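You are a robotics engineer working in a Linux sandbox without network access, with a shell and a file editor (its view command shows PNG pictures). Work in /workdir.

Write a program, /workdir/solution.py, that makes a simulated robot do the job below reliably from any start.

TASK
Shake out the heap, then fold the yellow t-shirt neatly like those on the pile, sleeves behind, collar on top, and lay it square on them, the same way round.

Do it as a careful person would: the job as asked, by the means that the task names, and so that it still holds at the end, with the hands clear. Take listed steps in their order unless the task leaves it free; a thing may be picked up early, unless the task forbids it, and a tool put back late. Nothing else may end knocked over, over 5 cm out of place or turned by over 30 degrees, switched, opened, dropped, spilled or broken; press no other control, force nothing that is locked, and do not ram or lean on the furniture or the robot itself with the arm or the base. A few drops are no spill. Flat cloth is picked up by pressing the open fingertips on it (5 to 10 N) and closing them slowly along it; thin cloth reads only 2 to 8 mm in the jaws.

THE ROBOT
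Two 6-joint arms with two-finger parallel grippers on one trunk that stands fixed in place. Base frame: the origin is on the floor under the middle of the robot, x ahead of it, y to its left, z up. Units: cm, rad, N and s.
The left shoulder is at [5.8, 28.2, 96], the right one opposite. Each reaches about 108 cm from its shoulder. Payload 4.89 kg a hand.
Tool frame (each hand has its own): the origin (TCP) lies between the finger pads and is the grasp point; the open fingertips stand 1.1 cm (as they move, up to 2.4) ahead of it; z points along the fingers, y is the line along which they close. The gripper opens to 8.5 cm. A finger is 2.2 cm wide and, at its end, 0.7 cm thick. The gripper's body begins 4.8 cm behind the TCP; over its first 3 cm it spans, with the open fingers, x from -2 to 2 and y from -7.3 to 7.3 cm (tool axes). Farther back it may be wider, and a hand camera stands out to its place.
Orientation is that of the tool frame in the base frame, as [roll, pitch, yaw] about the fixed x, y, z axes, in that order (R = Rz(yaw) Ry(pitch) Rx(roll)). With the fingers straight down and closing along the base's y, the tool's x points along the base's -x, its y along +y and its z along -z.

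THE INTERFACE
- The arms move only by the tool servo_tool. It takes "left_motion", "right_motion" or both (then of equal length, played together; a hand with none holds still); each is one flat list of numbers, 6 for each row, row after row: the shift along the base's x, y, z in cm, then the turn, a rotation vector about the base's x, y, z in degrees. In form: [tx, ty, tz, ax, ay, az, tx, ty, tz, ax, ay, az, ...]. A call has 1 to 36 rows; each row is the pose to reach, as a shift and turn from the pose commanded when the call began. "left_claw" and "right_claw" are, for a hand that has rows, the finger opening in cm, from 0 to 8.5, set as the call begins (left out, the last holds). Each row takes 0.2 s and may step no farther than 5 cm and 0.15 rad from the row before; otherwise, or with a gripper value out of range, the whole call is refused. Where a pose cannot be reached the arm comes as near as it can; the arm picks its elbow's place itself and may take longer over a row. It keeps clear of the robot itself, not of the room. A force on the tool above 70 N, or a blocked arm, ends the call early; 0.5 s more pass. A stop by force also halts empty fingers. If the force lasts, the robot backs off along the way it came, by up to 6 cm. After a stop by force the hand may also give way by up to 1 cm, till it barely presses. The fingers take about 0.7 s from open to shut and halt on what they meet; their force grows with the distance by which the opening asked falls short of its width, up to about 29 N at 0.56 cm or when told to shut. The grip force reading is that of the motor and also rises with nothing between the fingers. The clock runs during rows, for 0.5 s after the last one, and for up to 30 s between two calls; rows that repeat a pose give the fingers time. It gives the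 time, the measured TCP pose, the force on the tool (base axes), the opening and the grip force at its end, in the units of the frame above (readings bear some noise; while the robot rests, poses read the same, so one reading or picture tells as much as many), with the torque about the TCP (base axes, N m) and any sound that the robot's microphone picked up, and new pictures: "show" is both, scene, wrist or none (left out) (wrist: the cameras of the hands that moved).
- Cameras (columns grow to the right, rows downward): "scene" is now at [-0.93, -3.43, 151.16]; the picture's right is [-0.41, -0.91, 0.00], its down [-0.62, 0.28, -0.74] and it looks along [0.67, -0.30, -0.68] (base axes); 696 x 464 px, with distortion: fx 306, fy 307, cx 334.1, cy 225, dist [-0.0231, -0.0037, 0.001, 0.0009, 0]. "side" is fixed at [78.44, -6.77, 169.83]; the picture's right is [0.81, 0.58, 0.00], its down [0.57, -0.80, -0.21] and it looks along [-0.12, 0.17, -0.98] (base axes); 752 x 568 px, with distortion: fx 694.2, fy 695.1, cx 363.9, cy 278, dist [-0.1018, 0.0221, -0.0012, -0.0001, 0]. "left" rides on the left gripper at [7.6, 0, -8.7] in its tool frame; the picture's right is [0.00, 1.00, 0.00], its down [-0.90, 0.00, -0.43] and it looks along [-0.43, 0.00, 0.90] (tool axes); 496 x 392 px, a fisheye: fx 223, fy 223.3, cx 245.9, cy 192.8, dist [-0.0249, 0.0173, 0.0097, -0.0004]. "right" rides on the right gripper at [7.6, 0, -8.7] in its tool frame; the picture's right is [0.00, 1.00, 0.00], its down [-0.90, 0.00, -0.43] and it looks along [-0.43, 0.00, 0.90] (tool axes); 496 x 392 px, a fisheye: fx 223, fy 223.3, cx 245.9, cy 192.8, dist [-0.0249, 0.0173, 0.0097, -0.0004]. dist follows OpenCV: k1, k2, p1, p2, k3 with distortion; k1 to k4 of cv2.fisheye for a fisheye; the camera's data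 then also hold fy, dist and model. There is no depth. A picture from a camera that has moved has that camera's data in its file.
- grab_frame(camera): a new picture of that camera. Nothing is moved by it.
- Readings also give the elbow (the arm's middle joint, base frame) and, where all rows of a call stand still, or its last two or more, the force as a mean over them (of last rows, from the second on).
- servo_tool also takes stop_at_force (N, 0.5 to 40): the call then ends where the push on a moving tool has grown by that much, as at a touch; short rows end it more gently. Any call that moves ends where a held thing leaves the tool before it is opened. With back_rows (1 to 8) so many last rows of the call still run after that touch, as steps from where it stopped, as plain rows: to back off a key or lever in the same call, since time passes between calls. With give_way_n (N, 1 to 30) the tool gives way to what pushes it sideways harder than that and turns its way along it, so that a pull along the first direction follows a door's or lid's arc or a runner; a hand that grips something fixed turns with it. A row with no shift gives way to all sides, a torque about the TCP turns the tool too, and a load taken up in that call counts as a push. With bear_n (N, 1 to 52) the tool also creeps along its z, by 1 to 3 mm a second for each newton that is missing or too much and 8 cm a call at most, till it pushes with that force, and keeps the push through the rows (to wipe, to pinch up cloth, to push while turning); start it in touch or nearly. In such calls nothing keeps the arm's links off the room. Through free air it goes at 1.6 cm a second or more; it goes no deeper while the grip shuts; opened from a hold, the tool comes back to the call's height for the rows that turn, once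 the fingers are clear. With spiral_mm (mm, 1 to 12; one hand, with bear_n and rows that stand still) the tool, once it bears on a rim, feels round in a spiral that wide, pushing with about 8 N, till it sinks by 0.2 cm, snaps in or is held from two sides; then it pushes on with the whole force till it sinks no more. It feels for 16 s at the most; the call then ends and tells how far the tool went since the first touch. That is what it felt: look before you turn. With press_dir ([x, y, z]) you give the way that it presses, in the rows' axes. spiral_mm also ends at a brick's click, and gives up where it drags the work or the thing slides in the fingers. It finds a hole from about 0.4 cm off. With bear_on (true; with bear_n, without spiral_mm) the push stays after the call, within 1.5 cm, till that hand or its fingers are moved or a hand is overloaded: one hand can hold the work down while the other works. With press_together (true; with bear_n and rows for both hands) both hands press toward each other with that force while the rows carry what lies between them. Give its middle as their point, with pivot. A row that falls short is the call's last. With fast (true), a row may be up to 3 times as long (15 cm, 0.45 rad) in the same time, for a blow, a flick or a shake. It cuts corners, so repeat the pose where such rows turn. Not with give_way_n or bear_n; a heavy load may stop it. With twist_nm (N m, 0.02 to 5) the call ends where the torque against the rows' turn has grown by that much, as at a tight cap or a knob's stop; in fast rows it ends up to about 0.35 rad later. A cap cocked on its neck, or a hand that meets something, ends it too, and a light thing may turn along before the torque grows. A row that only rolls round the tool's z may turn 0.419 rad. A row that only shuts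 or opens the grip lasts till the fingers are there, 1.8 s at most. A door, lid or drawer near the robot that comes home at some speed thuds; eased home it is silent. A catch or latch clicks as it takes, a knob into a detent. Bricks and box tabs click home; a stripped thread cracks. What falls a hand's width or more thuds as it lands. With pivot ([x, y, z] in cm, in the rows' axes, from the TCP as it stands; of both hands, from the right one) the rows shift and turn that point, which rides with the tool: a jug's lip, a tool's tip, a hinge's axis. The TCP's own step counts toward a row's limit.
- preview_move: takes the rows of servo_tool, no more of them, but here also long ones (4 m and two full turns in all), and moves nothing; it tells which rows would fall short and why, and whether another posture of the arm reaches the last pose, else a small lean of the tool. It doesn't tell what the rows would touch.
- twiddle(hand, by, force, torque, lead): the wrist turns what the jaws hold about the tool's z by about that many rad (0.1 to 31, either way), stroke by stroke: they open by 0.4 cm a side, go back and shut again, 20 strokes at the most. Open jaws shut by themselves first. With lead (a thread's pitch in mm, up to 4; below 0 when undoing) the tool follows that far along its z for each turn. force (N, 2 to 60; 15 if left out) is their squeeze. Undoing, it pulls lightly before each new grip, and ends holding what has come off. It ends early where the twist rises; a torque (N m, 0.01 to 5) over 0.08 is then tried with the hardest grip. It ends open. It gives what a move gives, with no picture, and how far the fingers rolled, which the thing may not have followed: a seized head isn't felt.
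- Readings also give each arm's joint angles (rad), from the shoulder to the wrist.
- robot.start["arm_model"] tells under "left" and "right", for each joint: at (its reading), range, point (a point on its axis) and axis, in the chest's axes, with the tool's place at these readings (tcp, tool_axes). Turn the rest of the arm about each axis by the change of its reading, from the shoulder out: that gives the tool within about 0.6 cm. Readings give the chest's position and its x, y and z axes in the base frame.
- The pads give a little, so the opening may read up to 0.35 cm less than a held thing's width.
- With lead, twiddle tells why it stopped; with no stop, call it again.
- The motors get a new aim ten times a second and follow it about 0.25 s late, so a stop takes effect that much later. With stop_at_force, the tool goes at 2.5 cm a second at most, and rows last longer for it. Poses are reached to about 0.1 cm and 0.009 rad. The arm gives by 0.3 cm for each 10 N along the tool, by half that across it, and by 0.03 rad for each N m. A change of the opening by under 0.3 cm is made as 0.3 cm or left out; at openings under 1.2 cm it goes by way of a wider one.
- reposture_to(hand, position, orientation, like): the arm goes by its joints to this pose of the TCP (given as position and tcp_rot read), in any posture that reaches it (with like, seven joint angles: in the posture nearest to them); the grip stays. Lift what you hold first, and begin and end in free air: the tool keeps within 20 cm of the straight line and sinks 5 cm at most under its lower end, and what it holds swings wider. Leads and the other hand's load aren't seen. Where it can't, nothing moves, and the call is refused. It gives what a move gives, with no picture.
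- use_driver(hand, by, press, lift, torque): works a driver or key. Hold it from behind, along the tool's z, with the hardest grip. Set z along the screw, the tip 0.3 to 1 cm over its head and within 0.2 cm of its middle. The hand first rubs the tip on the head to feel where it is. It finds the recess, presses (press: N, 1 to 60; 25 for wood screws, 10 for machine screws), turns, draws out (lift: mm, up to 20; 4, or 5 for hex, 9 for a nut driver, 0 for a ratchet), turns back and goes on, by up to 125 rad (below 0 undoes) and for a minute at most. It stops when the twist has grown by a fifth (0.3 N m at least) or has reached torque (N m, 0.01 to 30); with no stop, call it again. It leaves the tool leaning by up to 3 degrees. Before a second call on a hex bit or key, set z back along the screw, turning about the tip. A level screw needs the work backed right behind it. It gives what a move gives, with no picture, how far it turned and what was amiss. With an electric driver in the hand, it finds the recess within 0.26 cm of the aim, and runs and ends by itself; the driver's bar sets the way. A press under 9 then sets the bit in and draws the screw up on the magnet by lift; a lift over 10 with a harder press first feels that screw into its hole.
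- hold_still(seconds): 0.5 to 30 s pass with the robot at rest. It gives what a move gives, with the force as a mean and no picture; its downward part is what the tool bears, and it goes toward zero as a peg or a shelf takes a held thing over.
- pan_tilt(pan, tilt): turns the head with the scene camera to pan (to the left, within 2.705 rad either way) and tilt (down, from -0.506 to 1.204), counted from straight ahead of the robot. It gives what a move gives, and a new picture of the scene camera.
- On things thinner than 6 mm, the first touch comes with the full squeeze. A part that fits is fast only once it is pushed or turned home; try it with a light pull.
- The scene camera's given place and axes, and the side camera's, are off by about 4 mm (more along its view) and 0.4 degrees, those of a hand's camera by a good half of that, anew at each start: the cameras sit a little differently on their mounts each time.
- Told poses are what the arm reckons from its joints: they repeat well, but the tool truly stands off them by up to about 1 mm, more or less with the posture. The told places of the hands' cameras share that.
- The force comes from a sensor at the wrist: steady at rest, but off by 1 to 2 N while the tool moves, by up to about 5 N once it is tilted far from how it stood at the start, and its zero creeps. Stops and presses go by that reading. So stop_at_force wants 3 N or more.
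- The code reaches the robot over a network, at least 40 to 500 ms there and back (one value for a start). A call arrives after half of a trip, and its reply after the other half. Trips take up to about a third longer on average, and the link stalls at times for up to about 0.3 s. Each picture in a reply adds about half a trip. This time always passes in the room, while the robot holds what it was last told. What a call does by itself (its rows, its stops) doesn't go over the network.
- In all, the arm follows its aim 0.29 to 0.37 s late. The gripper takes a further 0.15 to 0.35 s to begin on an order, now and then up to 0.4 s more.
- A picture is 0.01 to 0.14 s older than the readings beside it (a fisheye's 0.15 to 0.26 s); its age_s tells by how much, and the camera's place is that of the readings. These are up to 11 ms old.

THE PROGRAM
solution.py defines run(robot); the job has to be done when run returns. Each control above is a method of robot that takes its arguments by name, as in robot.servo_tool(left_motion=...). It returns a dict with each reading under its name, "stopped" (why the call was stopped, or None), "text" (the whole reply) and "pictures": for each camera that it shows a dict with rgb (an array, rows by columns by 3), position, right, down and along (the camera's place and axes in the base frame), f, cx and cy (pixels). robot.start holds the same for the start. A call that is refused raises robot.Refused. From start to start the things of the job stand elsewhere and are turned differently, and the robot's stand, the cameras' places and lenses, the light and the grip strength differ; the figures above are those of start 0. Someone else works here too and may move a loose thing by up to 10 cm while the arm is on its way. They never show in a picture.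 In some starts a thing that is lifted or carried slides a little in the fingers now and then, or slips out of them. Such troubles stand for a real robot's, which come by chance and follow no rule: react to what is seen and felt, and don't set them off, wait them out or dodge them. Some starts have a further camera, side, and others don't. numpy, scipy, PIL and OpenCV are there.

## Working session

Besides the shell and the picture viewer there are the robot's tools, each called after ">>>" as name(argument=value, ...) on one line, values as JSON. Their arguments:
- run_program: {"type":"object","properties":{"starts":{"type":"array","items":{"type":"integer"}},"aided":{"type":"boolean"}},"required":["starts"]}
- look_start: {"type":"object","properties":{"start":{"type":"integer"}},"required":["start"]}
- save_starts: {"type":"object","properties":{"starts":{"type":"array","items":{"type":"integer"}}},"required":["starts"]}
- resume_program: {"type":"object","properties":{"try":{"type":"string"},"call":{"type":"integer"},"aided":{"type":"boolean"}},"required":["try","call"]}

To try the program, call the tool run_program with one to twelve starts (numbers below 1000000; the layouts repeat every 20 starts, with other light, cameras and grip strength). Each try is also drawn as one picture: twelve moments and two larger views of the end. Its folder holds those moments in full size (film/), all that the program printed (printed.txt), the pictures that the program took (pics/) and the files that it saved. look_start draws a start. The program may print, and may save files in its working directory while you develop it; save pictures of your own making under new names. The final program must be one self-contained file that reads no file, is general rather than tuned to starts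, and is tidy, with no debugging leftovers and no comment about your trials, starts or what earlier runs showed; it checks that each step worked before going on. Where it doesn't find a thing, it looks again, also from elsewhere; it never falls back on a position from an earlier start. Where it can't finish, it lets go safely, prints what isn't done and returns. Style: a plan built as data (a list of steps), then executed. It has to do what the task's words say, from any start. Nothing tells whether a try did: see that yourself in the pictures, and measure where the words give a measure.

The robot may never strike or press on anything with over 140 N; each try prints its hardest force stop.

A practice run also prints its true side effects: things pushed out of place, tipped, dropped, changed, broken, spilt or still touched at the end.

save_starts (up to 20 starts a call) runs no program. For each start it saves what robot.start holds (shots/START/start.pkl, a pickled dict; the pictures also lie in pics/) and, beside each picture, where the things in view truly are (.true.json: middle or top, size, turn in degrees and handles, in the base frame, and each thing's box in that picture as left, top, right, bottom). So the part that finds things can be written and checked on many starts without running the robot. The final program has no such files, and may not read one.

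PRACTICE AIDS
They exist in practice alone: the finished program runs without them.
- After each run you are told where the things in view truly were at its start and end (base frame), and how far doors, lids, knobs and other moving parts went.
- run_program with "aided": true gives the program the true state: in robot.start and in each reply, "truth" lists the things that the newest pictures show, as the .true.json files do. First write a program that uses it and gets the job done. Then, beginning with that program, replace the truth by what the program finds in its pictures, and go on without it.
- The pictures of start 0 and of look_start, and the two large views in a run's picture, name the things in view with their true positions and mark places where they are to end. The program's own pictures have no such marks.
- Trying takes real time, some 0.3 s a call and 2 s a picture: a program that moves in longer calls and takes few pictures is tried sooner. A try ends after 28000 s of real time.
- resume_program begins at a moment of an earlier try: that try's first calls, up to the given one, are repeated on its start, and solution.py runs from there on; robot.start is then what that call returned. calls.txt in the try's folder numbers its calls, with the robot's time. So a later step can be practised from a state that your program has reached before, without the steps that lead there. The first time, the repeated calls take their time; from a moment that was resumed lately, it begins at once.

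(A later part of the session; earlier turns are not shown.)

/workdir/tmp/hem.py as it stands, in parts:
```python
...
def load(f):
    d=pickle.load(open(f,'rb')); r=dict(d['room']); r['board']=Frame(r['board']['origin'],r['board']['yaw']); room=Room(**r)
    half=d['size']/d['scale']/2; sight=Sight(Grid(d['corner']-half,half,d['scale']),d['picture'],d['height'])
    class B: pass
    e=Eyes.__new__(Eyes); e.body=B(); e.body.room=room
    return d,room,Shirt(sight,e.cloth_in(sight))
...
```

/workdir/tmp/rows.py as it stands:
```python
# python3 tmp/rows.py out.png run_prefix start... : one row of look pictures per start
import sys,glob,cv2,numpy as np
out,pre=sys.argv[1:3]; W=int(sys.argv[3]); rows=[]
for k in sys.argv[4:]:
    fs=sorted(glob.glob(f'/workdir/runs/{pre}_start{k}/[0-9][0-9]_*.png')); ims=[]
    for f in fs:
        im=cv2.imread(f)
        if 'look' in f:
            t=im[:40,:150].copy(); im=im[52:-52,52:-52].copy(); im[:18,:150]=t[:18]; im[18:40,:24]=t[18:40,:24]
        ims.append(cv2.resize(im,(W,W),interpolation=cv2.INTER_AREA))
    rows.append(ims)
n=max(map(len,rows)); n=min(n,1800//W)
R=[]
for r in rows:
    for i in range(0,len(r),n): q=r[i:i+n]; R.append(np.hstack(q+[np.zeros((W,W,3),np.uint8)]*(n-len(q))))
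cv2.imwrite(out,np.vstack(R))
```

View /workdir/tmp/o2.png

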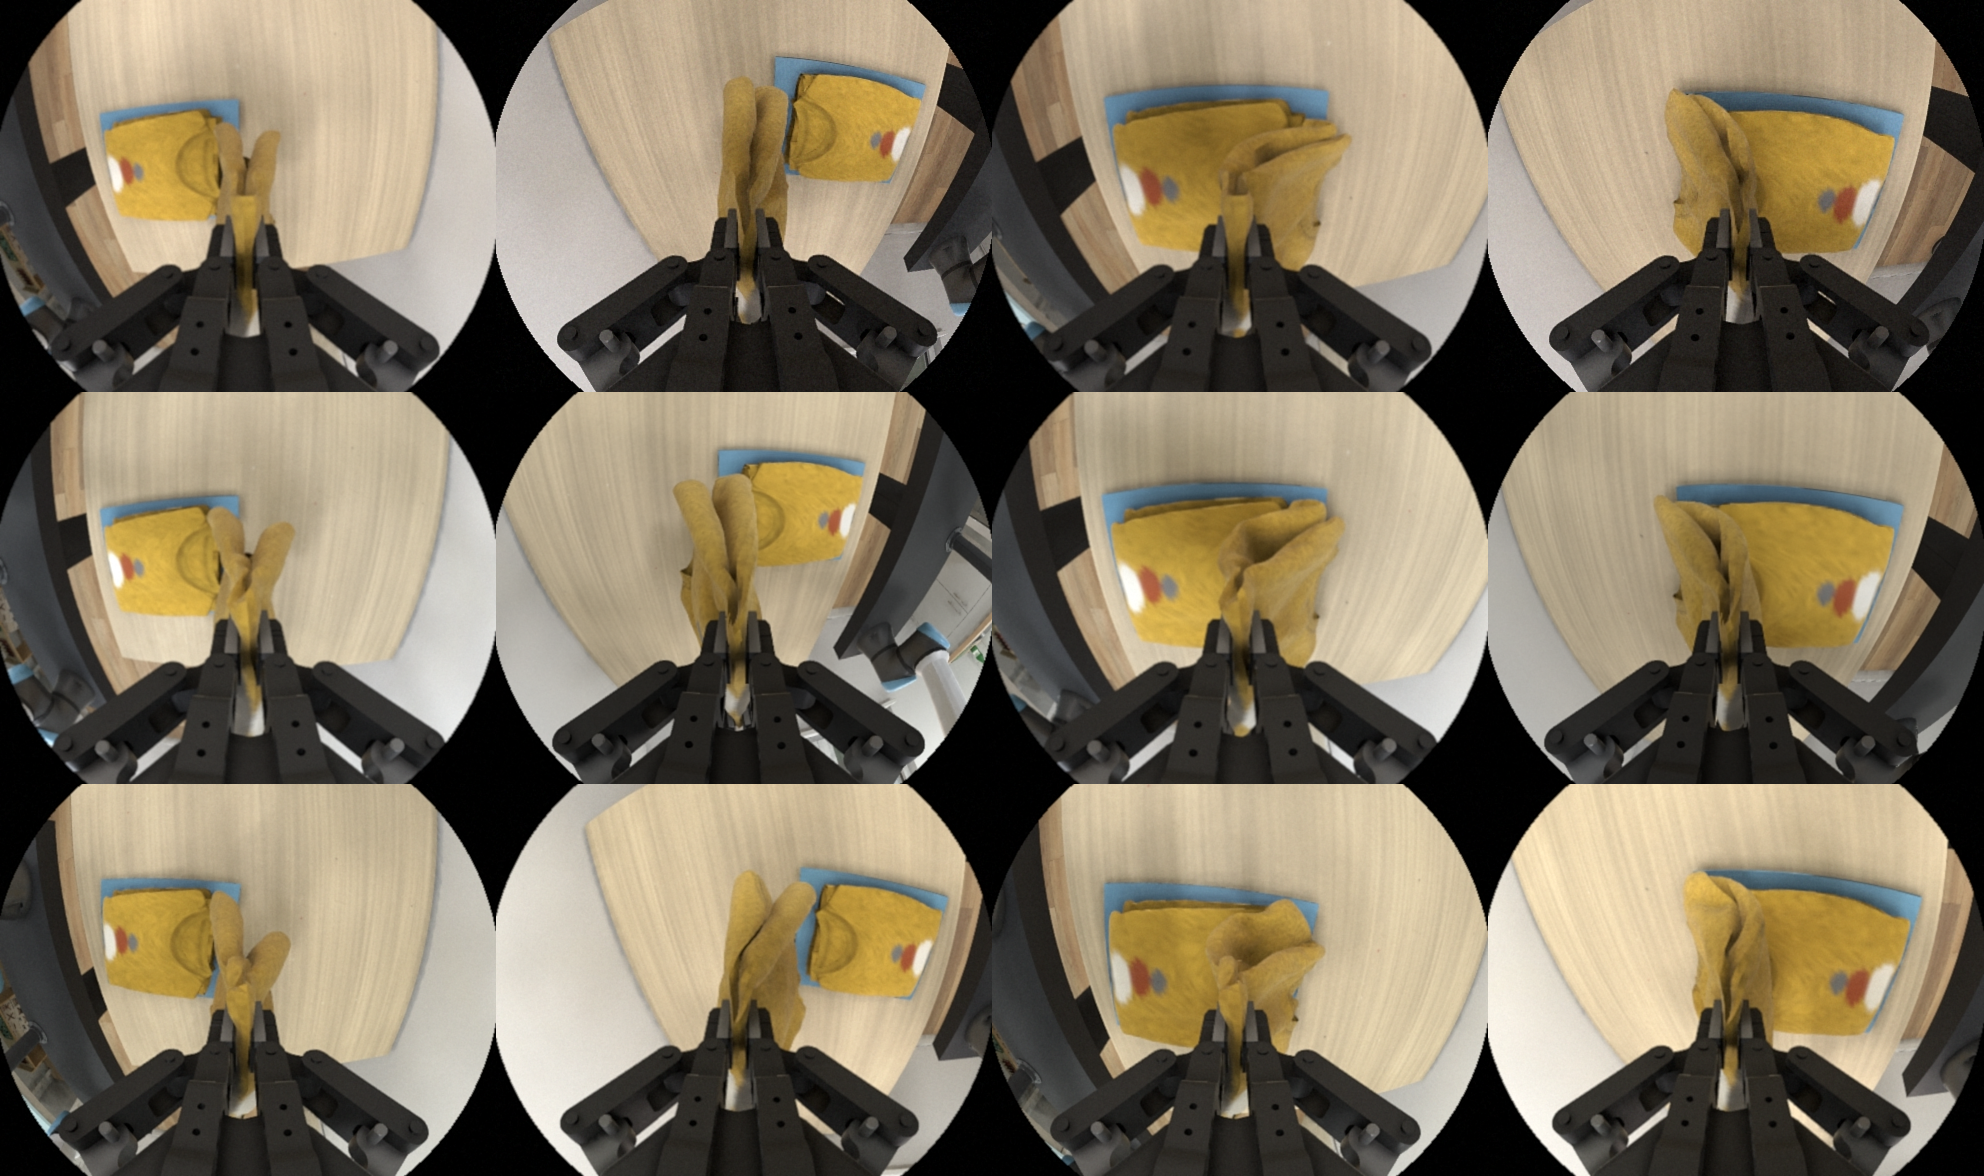

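```bash
cd /workdir; sed -i "s/_\*.png')); ims/_look.png')); ims/" tmp/rows.py; python3 tmp/rows.py tmp/o.png 016 180 513 570 602 644 735 536 589 558
```

```text
(no output)
```

View /workdir/tmp/o.png

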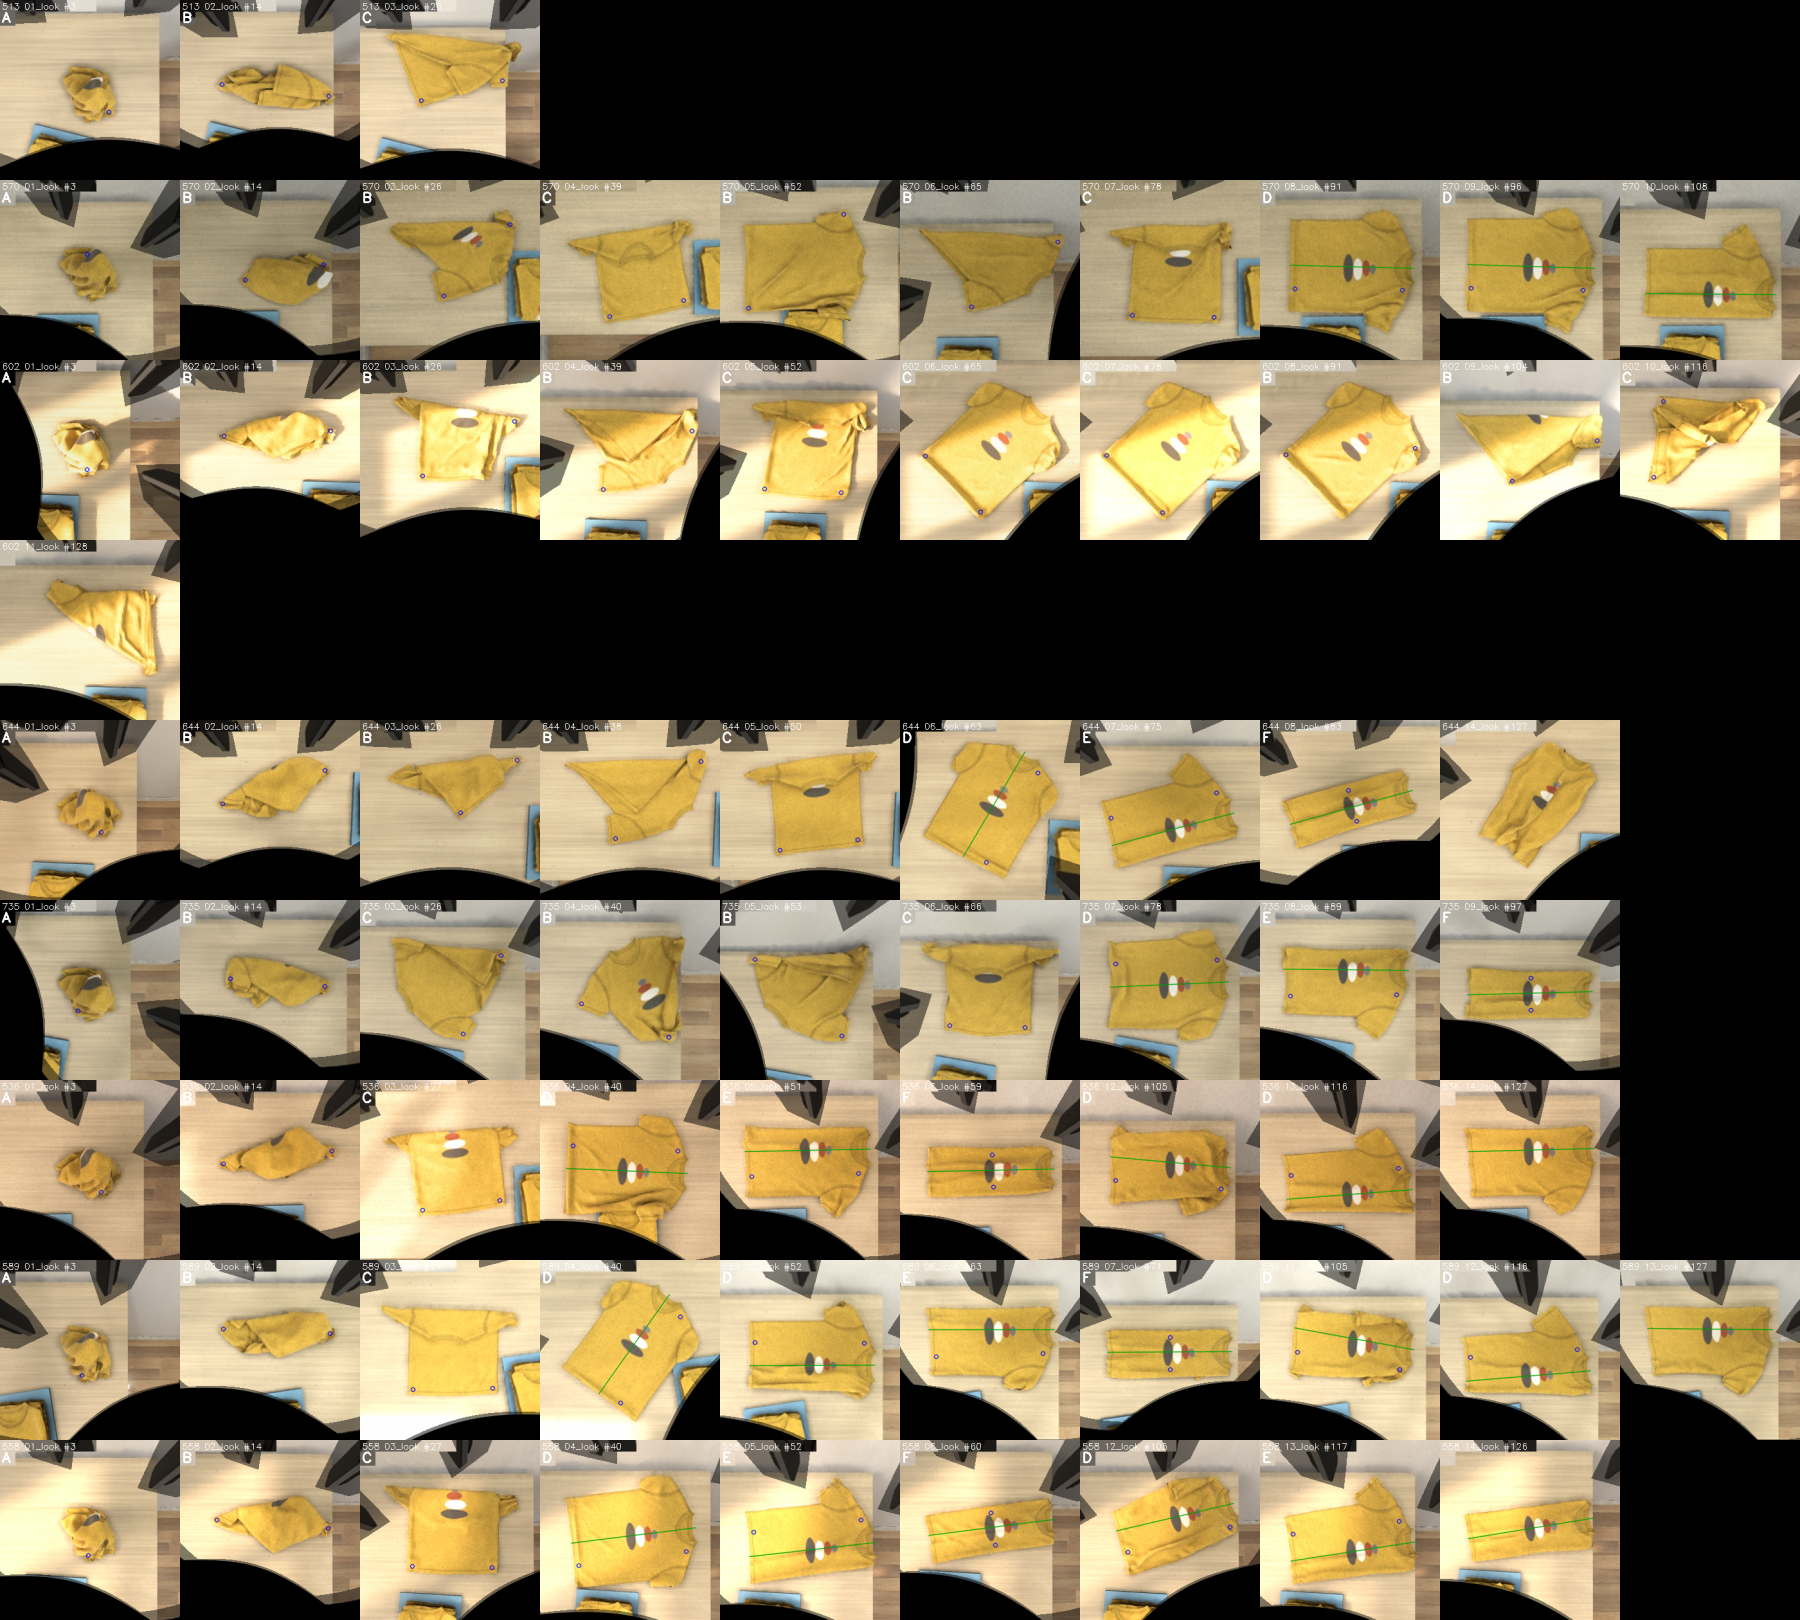

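```bash
cd /workdir; grep -A16 'LOOK 03' runs/016_start513/log.txt | cut -c1-260; grep -h 'LOOK' runs/016_start602/log.txt runs/016_start570/log.txt | cut -c1-200; grep -B1 -A8 'LOOK 08' runs/016_start570/log.txt | cut -c1-300; python3 -c "
import json; L=json.load(open('/workdir/layouts.json'))
for k in range(20): print(k,L[str(k)])"
```

```text
LOOK 03_look area 917 print None yaw None size 0.0 skirt 0.99
STEP C pts [[82.0, 21.5], [74.4, 53.0]] marks [[15.8, 1.7], [-15.8, 1.7]] pinch {'right': [82.0, 21.0, 77.0, 89.0, 1.0, 35.0], 'left': [74.0, 53.0, 77.0, -76.0, 0.0, -0.0]} centre [42. 26.] angle 98 side -1.0 span 31.6
#27 servo 19 {'left_claw': 4.0, 'show': 'wrist'} c0.5 w834 t88.1  |l [74.4, 53.0, 85.6] (-76, 0, 0) F[0.4, -0.1, -0.5] w4.08 |r [82.0, 20.6, 85.7] (88, 0, 34) F[0.8, 0.3, 0.4] w4.05
      own [[98.3, 65.7, 75.1], [73.1, 54.6, 74.2], [81.9, 19.6, 69.5], [76.8, 36.8, 74.6]] neck [89.9, 18.6, 75.4] open 0.52 top 78.1
#28 servo 3 {} c0.0 w841 t89.8  |l [74.4, 53.0, 76.7] (-76, 0, 0) F[1.2, 0.1, -0.4] w4.08 |r [82.0, 20.6, 76.7] (88, 0, 34) F[0.6, 0.5, 1.0] w4.05
#29 servo 2 {'bear_n': 7.0} c0.0 w857 t91.2  |l [74.4, 53.0, 76.4] (-76, 0, 0) F[1.2, 0.1, 5.1] w4.12 |r [82.0, 20.6, 76.6] (88, 1, 35) F[-0.4, 0.1, 4.7] w4.08
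#30 servo 6 {'bear_n': 7.0, 'left_claw': 0.0} c0.0 w949 t98.1  |l [74.7, 53.1, 76.6] (-76, 0, 0) F[-1.7, -0.7, 7.8] w0.35 |r [82.3, 20.6, 76.7] (88, 0, 35) F[-1.2, -0.5, 6.7] w0.45
#31 servo 15 {} c0.0 w1000 t102.0  |l [66.4, 45.8, 128.2] (-81, 0, 0) F[0.5, 0.0, -0.7] w0.35 |r [70.7, 12.8, 128.2] (82, 23, 19) F[0.7, 0.0, -0.8] w0.45
#32 servo 6 {'stop_at_force': 3.5} c0.0 w1021 t104.0 stopped in row 6 (left hand): the force on the tool changed by as much |l [66.1, 47.5, 128.2] (-81, 0, 0) F[1.5, -3.4, -1.3] w0.35 |r [70.9, 11.1, 128.2] (82, 22, 19) F[0.2, 3.0, -0.2] w0.45 stopped in row 6
#33 servo 11 {'fast': True} c0.0 w1060 t107.1  |l [66.1, 47.5, 128.1] (-81, 0, 0) F[1.5, -3.1, -0.9] w0.35 |r [70.9, 11.2, 128.2] (82, 22, 19) F[-0.1, 3.0, -0.7] w0.45
#34 servo 7 {} c0.0 w1086 t109.5  |l [84.1, 49.3, 122.6] (-82, 9, 7) F[1.2, -2.4, -0.3] w0.35 |r [88.6, 13.8, 122.6] (82, 49, 33) F[0.5, 1.5, -0.9] w0.45
#35 servo 21 {} c0.0 w1150 t114.7  |l [39.4, 43.5, 77.9] (-82, 0, 0) F[1.3, -2.8, -1.1] w0.35 |r [44.1, 8.0, 77.8] (82, 0, 0) F[0.1, 2.6, 0.3] w0.45
#36 servo 1 {'left_claw': 4.0} c0.0 w1177 t116.4  |l [39.4, 43.4, 77.9] (-82, 0, 0) F[1.1, -0.1, -0.9] w4.05 |r [44.1, 8.1, 77.8] (82, 0, 0) F[0.5, 0.0, 0.2] w4.05
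#37 servo 2 {} c0.0 w1200 t117.8  |l [39.3, 43.5, 86.8] (-82, 0, 0) F[0.8, 0.3, -1.3] w4.05 |r [44.1, 8.0, 86.8] (82, 0, 0) F[-0.2, 0.1, -0.2] w4.05
#38 servo 15 {'left_claw': 8.5, 'show': 'wrist'} c0.0 w1210 t121.8  |l [63.1, 28.9, 109.8] (-57, 0, 0) F[1.1, -0.3, -0.6] w8.53 |r [57.8, -46.5, 108.1] (-5, 0, 0) F[-0.1, 0.2, -0.2] w8.53
      own [[72.0, 6.7, 0.2], [46.0, 10.9, 1.3], [43.8, 37.5, 0.1], [75.1, 14.4, 0.1]] neck [60.0, 24.9, 0.2] open 0.34 top 6.8
#39 servo 6 {'left_claw': 8.5, 'show': 'wrist'} c0.1 w1215 t124.2  |l [46.6, 40.4, 118.8] (-92, 0, 0) F[1.3, -0.3, 0.0] w8.53 |r [57.8, -46.5, 107.9] (-5, 0, 0) F[0.8, -0.3, 0.1] w8.53
LOOK 01_look area 260 print None yaw None size 0.0 skirt inf
LOOK 02_look area 504 print None yaw None size 0.0 skirt inf
LOOK 03_look area 889 print None yaw None size 0.0 skirt 1.24
LOOK 04_look area 1132 print None yaw None size 0.0 skirt 1.35
LOOK 05_look area 1359 print [88.88870957  3.24794503] yaw None size 0.0 skirt 0.54
LOOK 06_look area 1623 print [72.2007893 32.2465558] yaw None size 0.0 skirt 0.21
LOOK 07_look area 1638 print [71.31991527 33.30294114] yaw None size 0.0 skirt 0.18
LOOK 08_look area 1612 print [71.94336674 34.62501145] yaw None size 0.0 skirt 0.20
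LOOK 09_look area 970 print None yaw None size 0.0 skirt 1.28
LOOK 10_look area 882 print None yaw None size 0.0 skirt 0.87
LOOK 11_look area 783 print None yaw None size 0.0 skirt inf
LOOK 01_look area 291 print None yaw None size 0.0 skirt inf
LOOK 02_look area 435 print None yaw None size 0.0 skirt inf
LOOK 03_look area 980 print [69.22255631 50.50172472] yaw -116.93690818916646 size 0.0 skirt 1.22
LOOK 04_look area 1205 print None yaw None size 0.0 skirt 0.49
LOOK 05_look area 1468 print None yaw None size 0.0 skirt 0.62
LOOK 06_look area 1050 print None yaw None size 0.0 skirt 1.17
LOOK 07_look area 1391 print [62.87940389 57.69278955] yaw None size 0.0 skirt 0.17
LOOK 08_look area 1748 print [81.91601018 14.84404199] yaw -90.04518475372501 size 48.6 skirt 0.19 [[16.1, 22.2], 5.3] [[17.2, 21.2], 5.4]
LOOK 09_look area 1819 print [82.01579249 14.89984634] yaw -89.65224200350522 size 49.6 skirt 0.36 [[16.3, 22.4], 5.3] [[17.4, 21.9], 5.6]
LOOK 10_look area 1383 print [75.02849443 14.30865988] yaw -90.98637098708943 size 50.9 skirt 1.53 [[8.7, 9.0], 0.2] [[16.0, 24.0], 8.5]
      own [[100.7, 39.9, 74.9], [67.0, 41.0, 74.2], [58.3, 2.8, 75.0], [99.5, 6.7, 74.1]] neck [81.9, -5.7, 74.2] open 0.9 top 77.3
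LOOK 08_look area 1748 print [81.91601018 14.84404199] yaw -90.04518475372501 size 48.6 skirt 0.19 [[16.1, 22.2], 5.3] [[17.2, 21.2], 5.4]
STEP D pts [[73.8, 38.8], [73.2, -2.8]] marks [[9.0, 2.4], [8.6, 44.0]] pinch {'left': [74.0, 39.0, 75.0, -91.0, -0.0, -0.0], 'right': [73.0, -3.0, 75.0, 89.0, 0.0, 0.0]} centre [68. 18.] angle 90 side -1.0 span 41.6
#92 servo 14 {'left_claw': 4.8, 'show': 'wrist'} c1.0 w2913 t339.8  |l [73.8, 38.8, 84.0] (-91, 0, 0) F[-0.5, 0.6, -0.9] w4.83 |r [73.1, -2.8, 83.9] (88, 0, 0) F[-0.5, 0.5, 0.5] w4.8
      own [[100.7, 39.9, 74.9], [67.0, 41.0, 74.2], [58.3, 2.8, 75.0], [99.5, 6.7, 74.1]] neck [81.9, -5.7, 74.2] open 0.9 top 77.3
#93 servo 3 {} c0.0 w2922 t341.7 stopped in row 3 (left hand): the force on the tool passed its limit a |l [73.9, 38.8, 76.3] (-91, 0, 0) F[-1.1, 0.1, 2.2] w4.93 |r [73.3, -2.7, 76.4] (88, 0, 0) F[-1.5, 0.1, 3.7] w4.8 stopped in row 3 (left hand): the force on the tool passed its limit at 70 N (the 
RECOVER a move was stopped: stopped in row 3 (left hand): the force on the tool passed its limit at 70 N (the readings are from after the stop); the commanded pose is now the measured one
#94 servo 1 {'left_claw': 4.0} c0.0 w2941 t343.6  |l [73.9, 38.8, 76.5] (-91, 0, 0) F[0.1, 0.3, 3.6] w3.87 |r [73.4, -2.7, 76.5] (88, 0, 0) F[-1.4, 0.6, 6.5] w3.84
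#95 servo 2 {} c0.0 w2952 t345.6  |l [73.9, 38.8, 85.3] (-91, 0, 0) F[-0.5, 0.6, -1.1] w3.84 |r [73.3, -2.8, 85.3] (88, 0, 0) F[-0.4, 0.1, -1.0] w4.13
#96 servo 15 {'left_claw': 8.5, 'show': 'wrist'} c0.0 w2959 t349.6  |l [82.2, 8.7, 103.0] (-18, 0, 0) F[-0.2, 1.3, -1.5] w8.51 |r [57.8, -46.5, 108.0] (-5, 0, 0) F[-0.7, 0.4, -0.2] w8.51
0 {'px': 49.0, 'py': 13.5, 'yaw': 1.0, 'xb': 108.0, 'ye': -25.0}
1 {'px': 48.8, 'py': 10.8, 'yaw': 3.0, 'xb': 108.8, 'ye': -24.7}
2 {'px': 40.9, 'py': 12.5, 'yaw': -2.0, 'xb': 103.4, 'ye': -20.0}
3 {'px': 47.4, 'py': 12.4, 'yaw': 13.0, 'xb': 109.4, 'ye': -25.1}
4 {'px': 41.7, 'py': -0.4, 'yaw': -2.0, 'xb': 102.7, 'ye': -31.9}
5 {'px': 43.4, 'py': 18.5, 'yaw': -8.0, 'xb': 101.4, 'ye': -20.0}
6 {'px': 52.0, 'py': 5.3, 'yaw': -5.0, 'xb': 113.0, 'ye': -24.7}
7 {'px': 46.3, 'py': -0.4, 'yaw': 2.0, 'xb': 108.8, 'ye': -30.4}
8 {'px': 44.6, 'py': 20.8, 'yaw': -7.0, 'xb': 108.6, 'ye': -10.2}
9 {'px': 45.6, 'py': 20.6, 'yaw': 9.0, 'xb': 102.6, 'ye': -19.9}
10 {'px': 49.4, 'py': 23.9, 'yaw': 0.0, 'xb': 108.4, 'ye': -9.100000000000001}
11 {'px': 46.8, 'py': 1.9, 'yaw': 1.0, 'xb': 108.8, 'ye': -29.1}
12 {'px': 51.3, 'py': -2.6, 'yaw': 2.0, 'xb': 113.8, 'ye': -40.1}
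13 {'px': 43.1, 'py': 60.7, 'yaw': -14.0, 'xb': 102.6, 'ye': 19.700000000000003}
14 {'px': 46.8, 'py': 19.9, 'yaw': -3.0, 'xb': 101.8, 'ye': -18.6}
15 {'px': 42.1, 'py': 23.6, 'yaw': -10.0, 'xb': 101.6, 'ye': -14.899999999999999}
16 {'px': 49.2, 'py': 25.0, 'yaw': 2.0, 'xb': 110.2, 'ye': -14.0}
17 {'px': 39.9, 'py': 11.8, 'yaw': -1.0, 'xb': 102.4, 'ye': -20.2}
18 {'px': 46.9, 'py': 35.9, 'yaw': -3.0, 'xb': 107.4, 'ye': -5.600000000000001}
19 {'px': 41.8, 'py': 8.1, 'yaw': -15.0, 'xb': 102.3, 'ye': -29.9}
```

View /workdir/runs/016_start513/film.png

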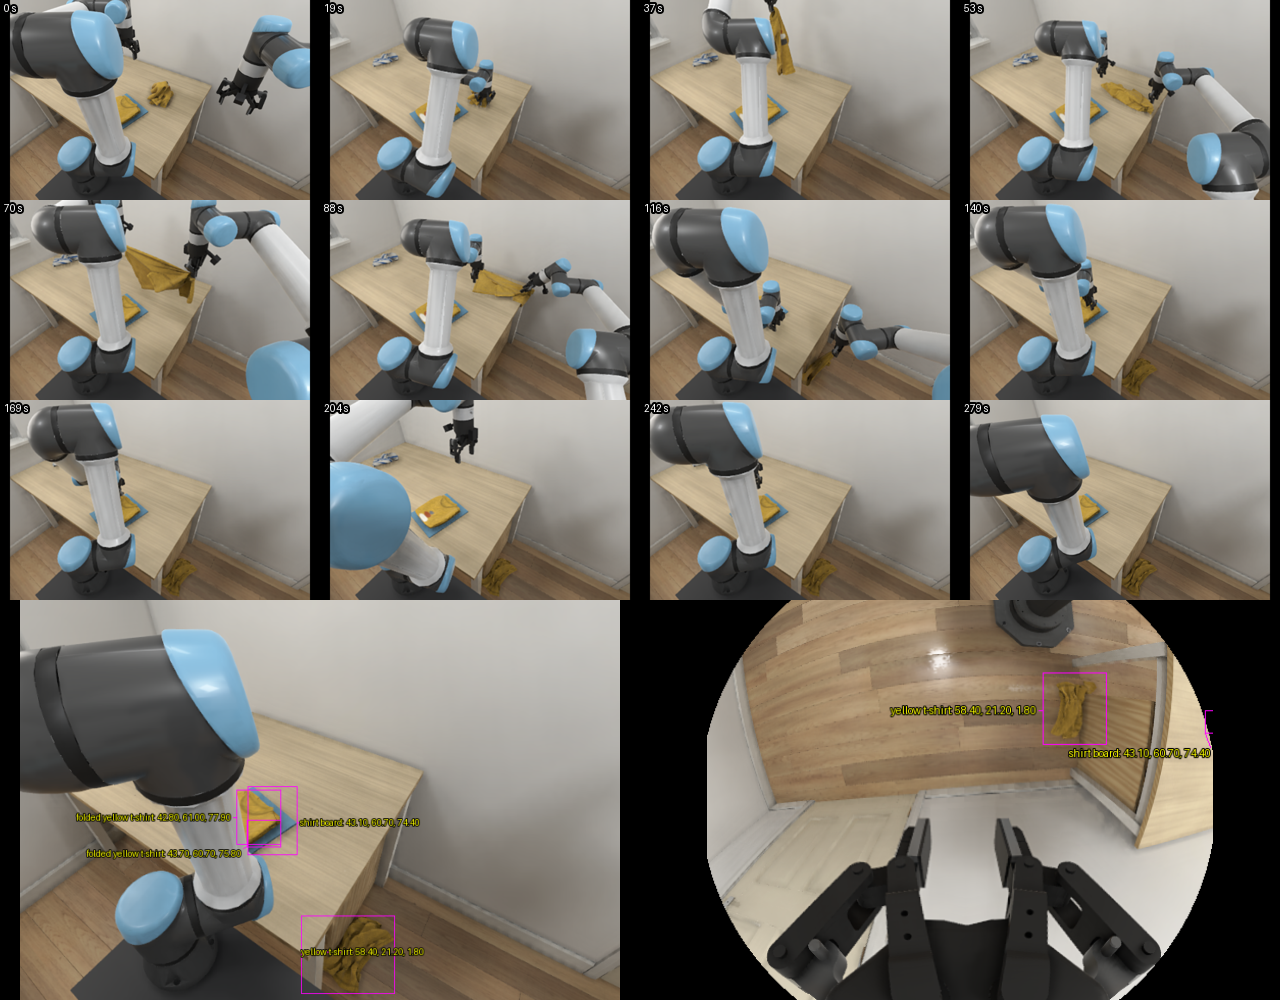

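```bash
cd /workdir; grep "left_claw': 0.0" runs/016_start570/log.txt | cut -c1-220; python3 - <<'EOF'
import glob,re,numpy as np
R=[]
for f in glob.glob('/workdir/runs/01[56]_*/log.txt'):
    L=open(f).read().split('\n'); step=''
    for i,l in enumerate(L):
        if l.startswith('STEP'): step=l[5]
        if "'bear_n'" in l and ("claw" in l or ' servo 6 ' in l):
            for m in re.finditer(r'\|([lr]) \[(.*?)\] \((.*?)\) F\[(.*?)\] w([\d.]+)',l):
                p=eval(m[2]); o=eval(m[3]); F=eval(m[4]); R.append((p[2],np.hypot(*o[1:]),F[2],float(m[5]),step,f[14:26],float(re.search(r' t([\d.]+)',l)[1])-float(re.search(r' t([\d.]+)',L[i-1])[1])))
for lo,hi in ((0,5),(5,15),(15,25),(25,35),(35,50)):
    z=np.array([r[0] for r in R if lo<=r[1]<hi and r[0]<79]); print(lo,hi,len(z),np.percentile(z,[0,5,50,95,100]))
print([r for r in R if r[0]<76.3])
print(np.percentile([r[6] for r in R],[0,10,50,75,90,100]))
EOF
```

```text
#7 servo 6 {'bear_n': 6.9, 'left_claw': 0.0} c0.0 w134 t23.3  |l [86.9, 16.1, 77.2] (8, 0, 0) F[0.1, 2.0, 6.7] w0.35
#18 servo 6 {'bear_n': 6.8, 'left_claw': 0.0} c0.0 w628 t60.8  |l [76.2, 24.7, 76.6] (95, 0, 0) F[-2.2, 0.3, 6.7] w0.29 |r [82.1, -5.8, 77.2] (69, 0, 0) F[-2.6, 1.0, 7.3] w0.4
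#30 servo 6 {'bear_n': 7.3, 'left_claw': 0.0} c0.0 w1130 t107.8  |l [46.3, 60.7, 76.6] (-15, 0, 0) F[-0.7, -2.6, 7.3] w0.4 |r [73.8, 33.6, 76.8] (85, 3, 44) F[-1.6, -1.2, 7.8] w0.4
#43 servo 6 {'bear_n': 7.0, 'left_claw': 0.0} c0.0 w1534 t154.9  |l [34.0, 68.3, 76.6] (101, 0, 0) F[-1.8, -0.2, 9.1] w0.45 |r [40.3, 39.3, 76.6] (102, 0, 0) F[-2.3, -0.3, 8.7] w0.4
#56 servo 6 {'bear_n': 7.2, 'left_claw': 0.0} c0.0 w1922 t206.1  |l [60.6, 48.7, 76.6] (-42, 0, 0) F[-1.4, -1.3, 8.4] w0.4 |r [96.0, 11.1, 76.8] (25, 40, 20) F[-1.7, 0.3, 6.2] w0.24
#69 servo 6 {'bear_n': 6.9, 'left_claw': 0.0} c0.0 w2284 t252.1  |l [75.6, 21.8, 76.6] (-25, 0, 0) F[-0.7, -2.6, 6.8] w0.4 |r [100.5, -12.6, 74.9] (58, 15, 25) F[-2.1, -5.1, 4.4] w0.45
#82 servo 6 {'bear_n': 6.3, 'left_claw': 0.0} c0.0 w2638 t301.6  |l [42.4, 75.7, 76.7] (88, 0, 0) F[-2.4, 0.7, 7.6] w0.29 |r [41.7, 43.6, 76.6] (88, 0, 4) F[-2.4, -0.3, 6.4] w0.32
#100 servo 6 {'bear_n': 6.5, 'left_claw': 0.0} c0.0 w3074 t364.7  |l [74.2, 40.3, 76.6] (-91, 0, 0) F[-2.9, 0.4, 7.6] w0.35 |r [73.3, -3.1, 76.7] (88, 0, 0) F[-2.3, 0.8, 5.9] w0.35
0 5 295 [76.4 76.5 76.6 76.9 77.2]
5 15 32 [76.7   76.7   76.9   77.145 77.4  ]
15 25 32 [76.6  76.71 76.9  77.   77.1 ]
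25 35 19 [74.9  76.43 76.9  77.1  77.1 ]
35 50 10 [76.1   76.325 76.7   76.91  77.   ]
[(76.1, np.float64(44.40720662234904), 7.8, 0.35, 'B', '015_start473', 3.8999999999999915), (74.9, np.float64(29.154759474226502), 4.4, 0.45, 'B', '016_start570', 6.900000000000006)]
[1.9 2.7 4.8 6.8 6.9 7.4]
```

```bash
cd /workdir; python3 - <<'EOF'
import cv2,numpy as np
ims=[cv2.resize(cv2.imread(f'/workdir/runs/016_start{k}/{n:02d}_look.png')[60:-60,60:-60],None,fx=1.7,fy=1.7,interpolation=cv2.INTER_CUBIC) for k,n in ((602,6),(602,7),(570,5),(570,8),(536,4),(536,13),(589,5),(589,12))]
cv2.imwrite('/workdir/tmp/o.png',np.vstack([np.hstack(ims[:4]),np.hstack(ims[4:])]))
EOF
cat tmp/hem.py | head -30; grep -h -A1 'LOOK 1[234]\|LOOK 0[456]' runs/016_start536/log.txt runs/016_start589/log.txt | grep -v '^--' | cut -c1-210
```

```text
import os,sys,glob
sys.path.insert(0,"/workdir/tmp"); os.chdir('/workdir/tmp'); exec(open('/workdir/devx.py').read())
def load(f):
    d=pickle.load(open(f,'rb')); r=dict(d['room']); r['board']=Frame(r['board']['origin'],r['board']['yaw']); room=Room(**r)
    half=d['size']/d['scale']/2; sight=Sight(Grid(d['corner']-half,half,d['scale']),d['picture'],d['height'])
    class B: pass
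    e=Eyes.__new__(Eyes); e.body=B(); e.body.room=room
    return d,room,Shirt(sight,e.cloth_in(sight))
if __name__=='__main__':
  for dr in sorted(glob.glob('/workdir/runs/'+sys.argv[1])):
    L=open(dr+'/log.txt').read().split('\n'); steps={}
    for i,l in enumerate(L):
        if l.startswith('LOOK '): steps[l.split()[1]]=next((x[5] for x in L[i:i+12] if x.startswith('STEP')),'-')
    for f in sorted(glob.glob(dr+'/*_look.pkl')):
        d,room,s=load(f); T=[t for t in d['truth'] or [] if t['name']=='yellow t-shirt']
        n=os.path.basename(f)[:-4]
        if s.area<850 and not s.front: continue
        o=''
        if T and s.front: C=np.array(T[0]['own_corners']); o=np.column_stack([s.front.into(C[:,:2]),C[:,2]-74]).round(1).tolist()
        print(dr.split('start')[1],n[:2],steps.get(n),'A%.0f'%s.area,'sk%.2f'%s.skirt_miss,'pr' if s.print_yaw is not None else '', *(['size %.1f'%s.size,*['%s b%.1f'%(l.round(1),b) for l,b in map(s.edge,SIDES)]] if s.front else []),o)
LOOK 04_look area 1415 print [73.59068268 23.22178142] yaw -90.29880920751467 size 47.2 skirt 0.54 [[15.1, 9.0], 7.4] [[16.0, 22.1], 4.2]
STEP D pts [[83.5, 45.6], [81.4, 5.0]] marks [[-9.0, 2.4], [-8.6, 43.0]] pinch {'left': [83.0, 46.0, 77.0, -92.0, -0.0, -0.0], 'right': [81.0, 5.0, 77.0, 88.0, 0.0, 0.0]} centre [93. 13.] angle 90 side 1.0 span
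LOOK 05_look area 1318 print [86.46448308 10.19225631] yaw -84.36107184389263 size 49.1 skirt 1.45 [[15.9, 23.0], 5.4] [[9.2, 8.5], 0.5]
STEP E pts [[76.0, 34.1], [77.3, -7.5]] marks [[8.7, 2.6], [8.3, 44.2]] pinch {'left': [76.0, 34.0, 77.0, -89.0, 0.0, -0.0], 'right': [77.0, -7.0, 77.0, 91.0, -0.0, 0.0]} centre [78. 13.] angle 92 side -1.0 spa
LOOK 06_look area 898 print [86.06682172  9.82714595] yaw -84.21805569164094 size 49.4 skirt 1.88 [[10.0, 9.0], 0.5] [[9.4, 8.6], 0.3]
#60 servo 10 {'left_claw': 8.5, 'show': 'wrist'} c0.2 w1852 t198.1  |l [49.2, 24.6, 104.2] (-22, 0, 0) F[0.5, -0.1, -0.2] w8.48 |r [57.8, -46.5, 108.0] (-4, 0, 0) F[-0.4, 0.0, -0.1] w8.51
LOOK 12_look area 1297 print [90.7269536   6.93242382] yaw -87.94550804840144 size 47.2 skirt 1.55 [[15.9, 17.4], 3.1] [[10.4, 13.9], 1.8]
STEP D pts [[84.4, 31.4], [81.2, -9.7]] marks [[9.0, 3.0], [8.6, 44.2]] pinch {'left': [84.0, 31.0, 77.0, -95.0, -0.0, -0.0], 'right': [81.0, -10.0, 77.0, 85.0, 0.0, 0.0]} centre [71. 11.] angle 90 side -1.0 sp
LOOK 13_look area 1209 print [76.36293139  8.19784905] yaw -85.0833975526569 size 49.1 skirt 1.72 [[4.5, 8.6], 0.3] [[15.3, 23.5], 5.6]
STEP D pts [[83.3, 33.2], [86.1, -8.5]] marks [[-9.0, 2.4], [-8.6, 44.2]] pinch {'left': [83.0, 33.0, 77.0, -86.0, 0.0, -0.0], 'right': [86.0, -8.0, 77.0, 94.0, -0.0, 0.0]} centre [93. 13.] angle 90 side 1.0 sp
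LOOK 14_look area 1312 print [86.09019895  9.3514239 ] yaw -87.7421808383026 size 49.3 skirt 1.52 [[15.4, 23.7], 4.3] [[8.7, 8.2], 0.6]
CAPPED
LOOK 04_look area 1632 print [66.30119161 47.95513027] yaw -35.53638674819692 size 47.7 skirt 0.14 [[16.7, 19.4], 4.3] [[16.5, 19.9], 2.7]
STEP D pts [[42.2, 54.3], [75.5, 31.0]] marks [[9.0, 2.2], [8.6, 42.8]] pinch {'left': [42.0, 54.0, 77.0, -35.0, 0.0, -0.0], 'right': [76.0, 30.0, 77.0, 92.0, -2.0, 45.0]} centre [68.  8.] angle 90 side -1.0 sp
LOOK 05_look area 1354 print [75.74627851  5.25630977] yaw -89.99274099282155 size 48.8 skirt 1.52 [[7.7, 12.0], 1.8] [[15.3, 23.3], 5.0]
STEP D pts [[84.1, 29.7], [83.9, -12.7]] marks [[-9.0, 2.2], [-8.6, 44.6]] pinch {'left': [84.0, 30.0, 77.0, -90.0, 0.0, -0.0], 'right': [84.0, -13.0, 77.0, 90.0, -0.0, 0.0]} centre [92.  8.] angle 90 side 1.0 
LOOK 06_look area 1285 print [85.18758004  4.10262455] yaw -87.09581181746914 size 48.9 skirt 1.56 [[15.8, 22.7], 4.1] [[8.2, 8.6], 0.4]
STEP E pts [[74.9, 27.8], [76.1, -13.6]] marks [[9.4, 3.0], [8.3, 44.4]] pinch {'left': [75.0, 28.0, 77.0, -90.0, 0.0, -0.0], 'right': [76.0, -14.0, 77.0, 90.0, -0.0, 0.0]} centre [77.  7.] angle 92 side -1.0 s
LOOK 12_look area 1196 print [72.78859004  5.1169142 ] yaw -85.4710778510743 size 48.7 skirt 1.32 [[3.8, 9.4], 0.4] [[15.1, 24.1], 6.5]
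STEP D pts [[79.4, 30.0], [82.4, -11.5]] marks [[-9.0, 2.4], [-8.6, 44.0]] pinch {'left': [79.0, 30.0, 77.0, -85.0, 0.0, -0.0], 'right': [82.0, -11.0, 77.0, 95.0, -0.0, 0.0]} centre [92.  8.] angle 90 side 1.0 
LOOK 13_look area 1278 print [85.23346402  4.69608491] yaw -88.31996748273173 size 48.6 skirt 1.56 [[15.1, 23.7], 3.9] [[8.4, 8.7], 0.6]
CAPPED
```

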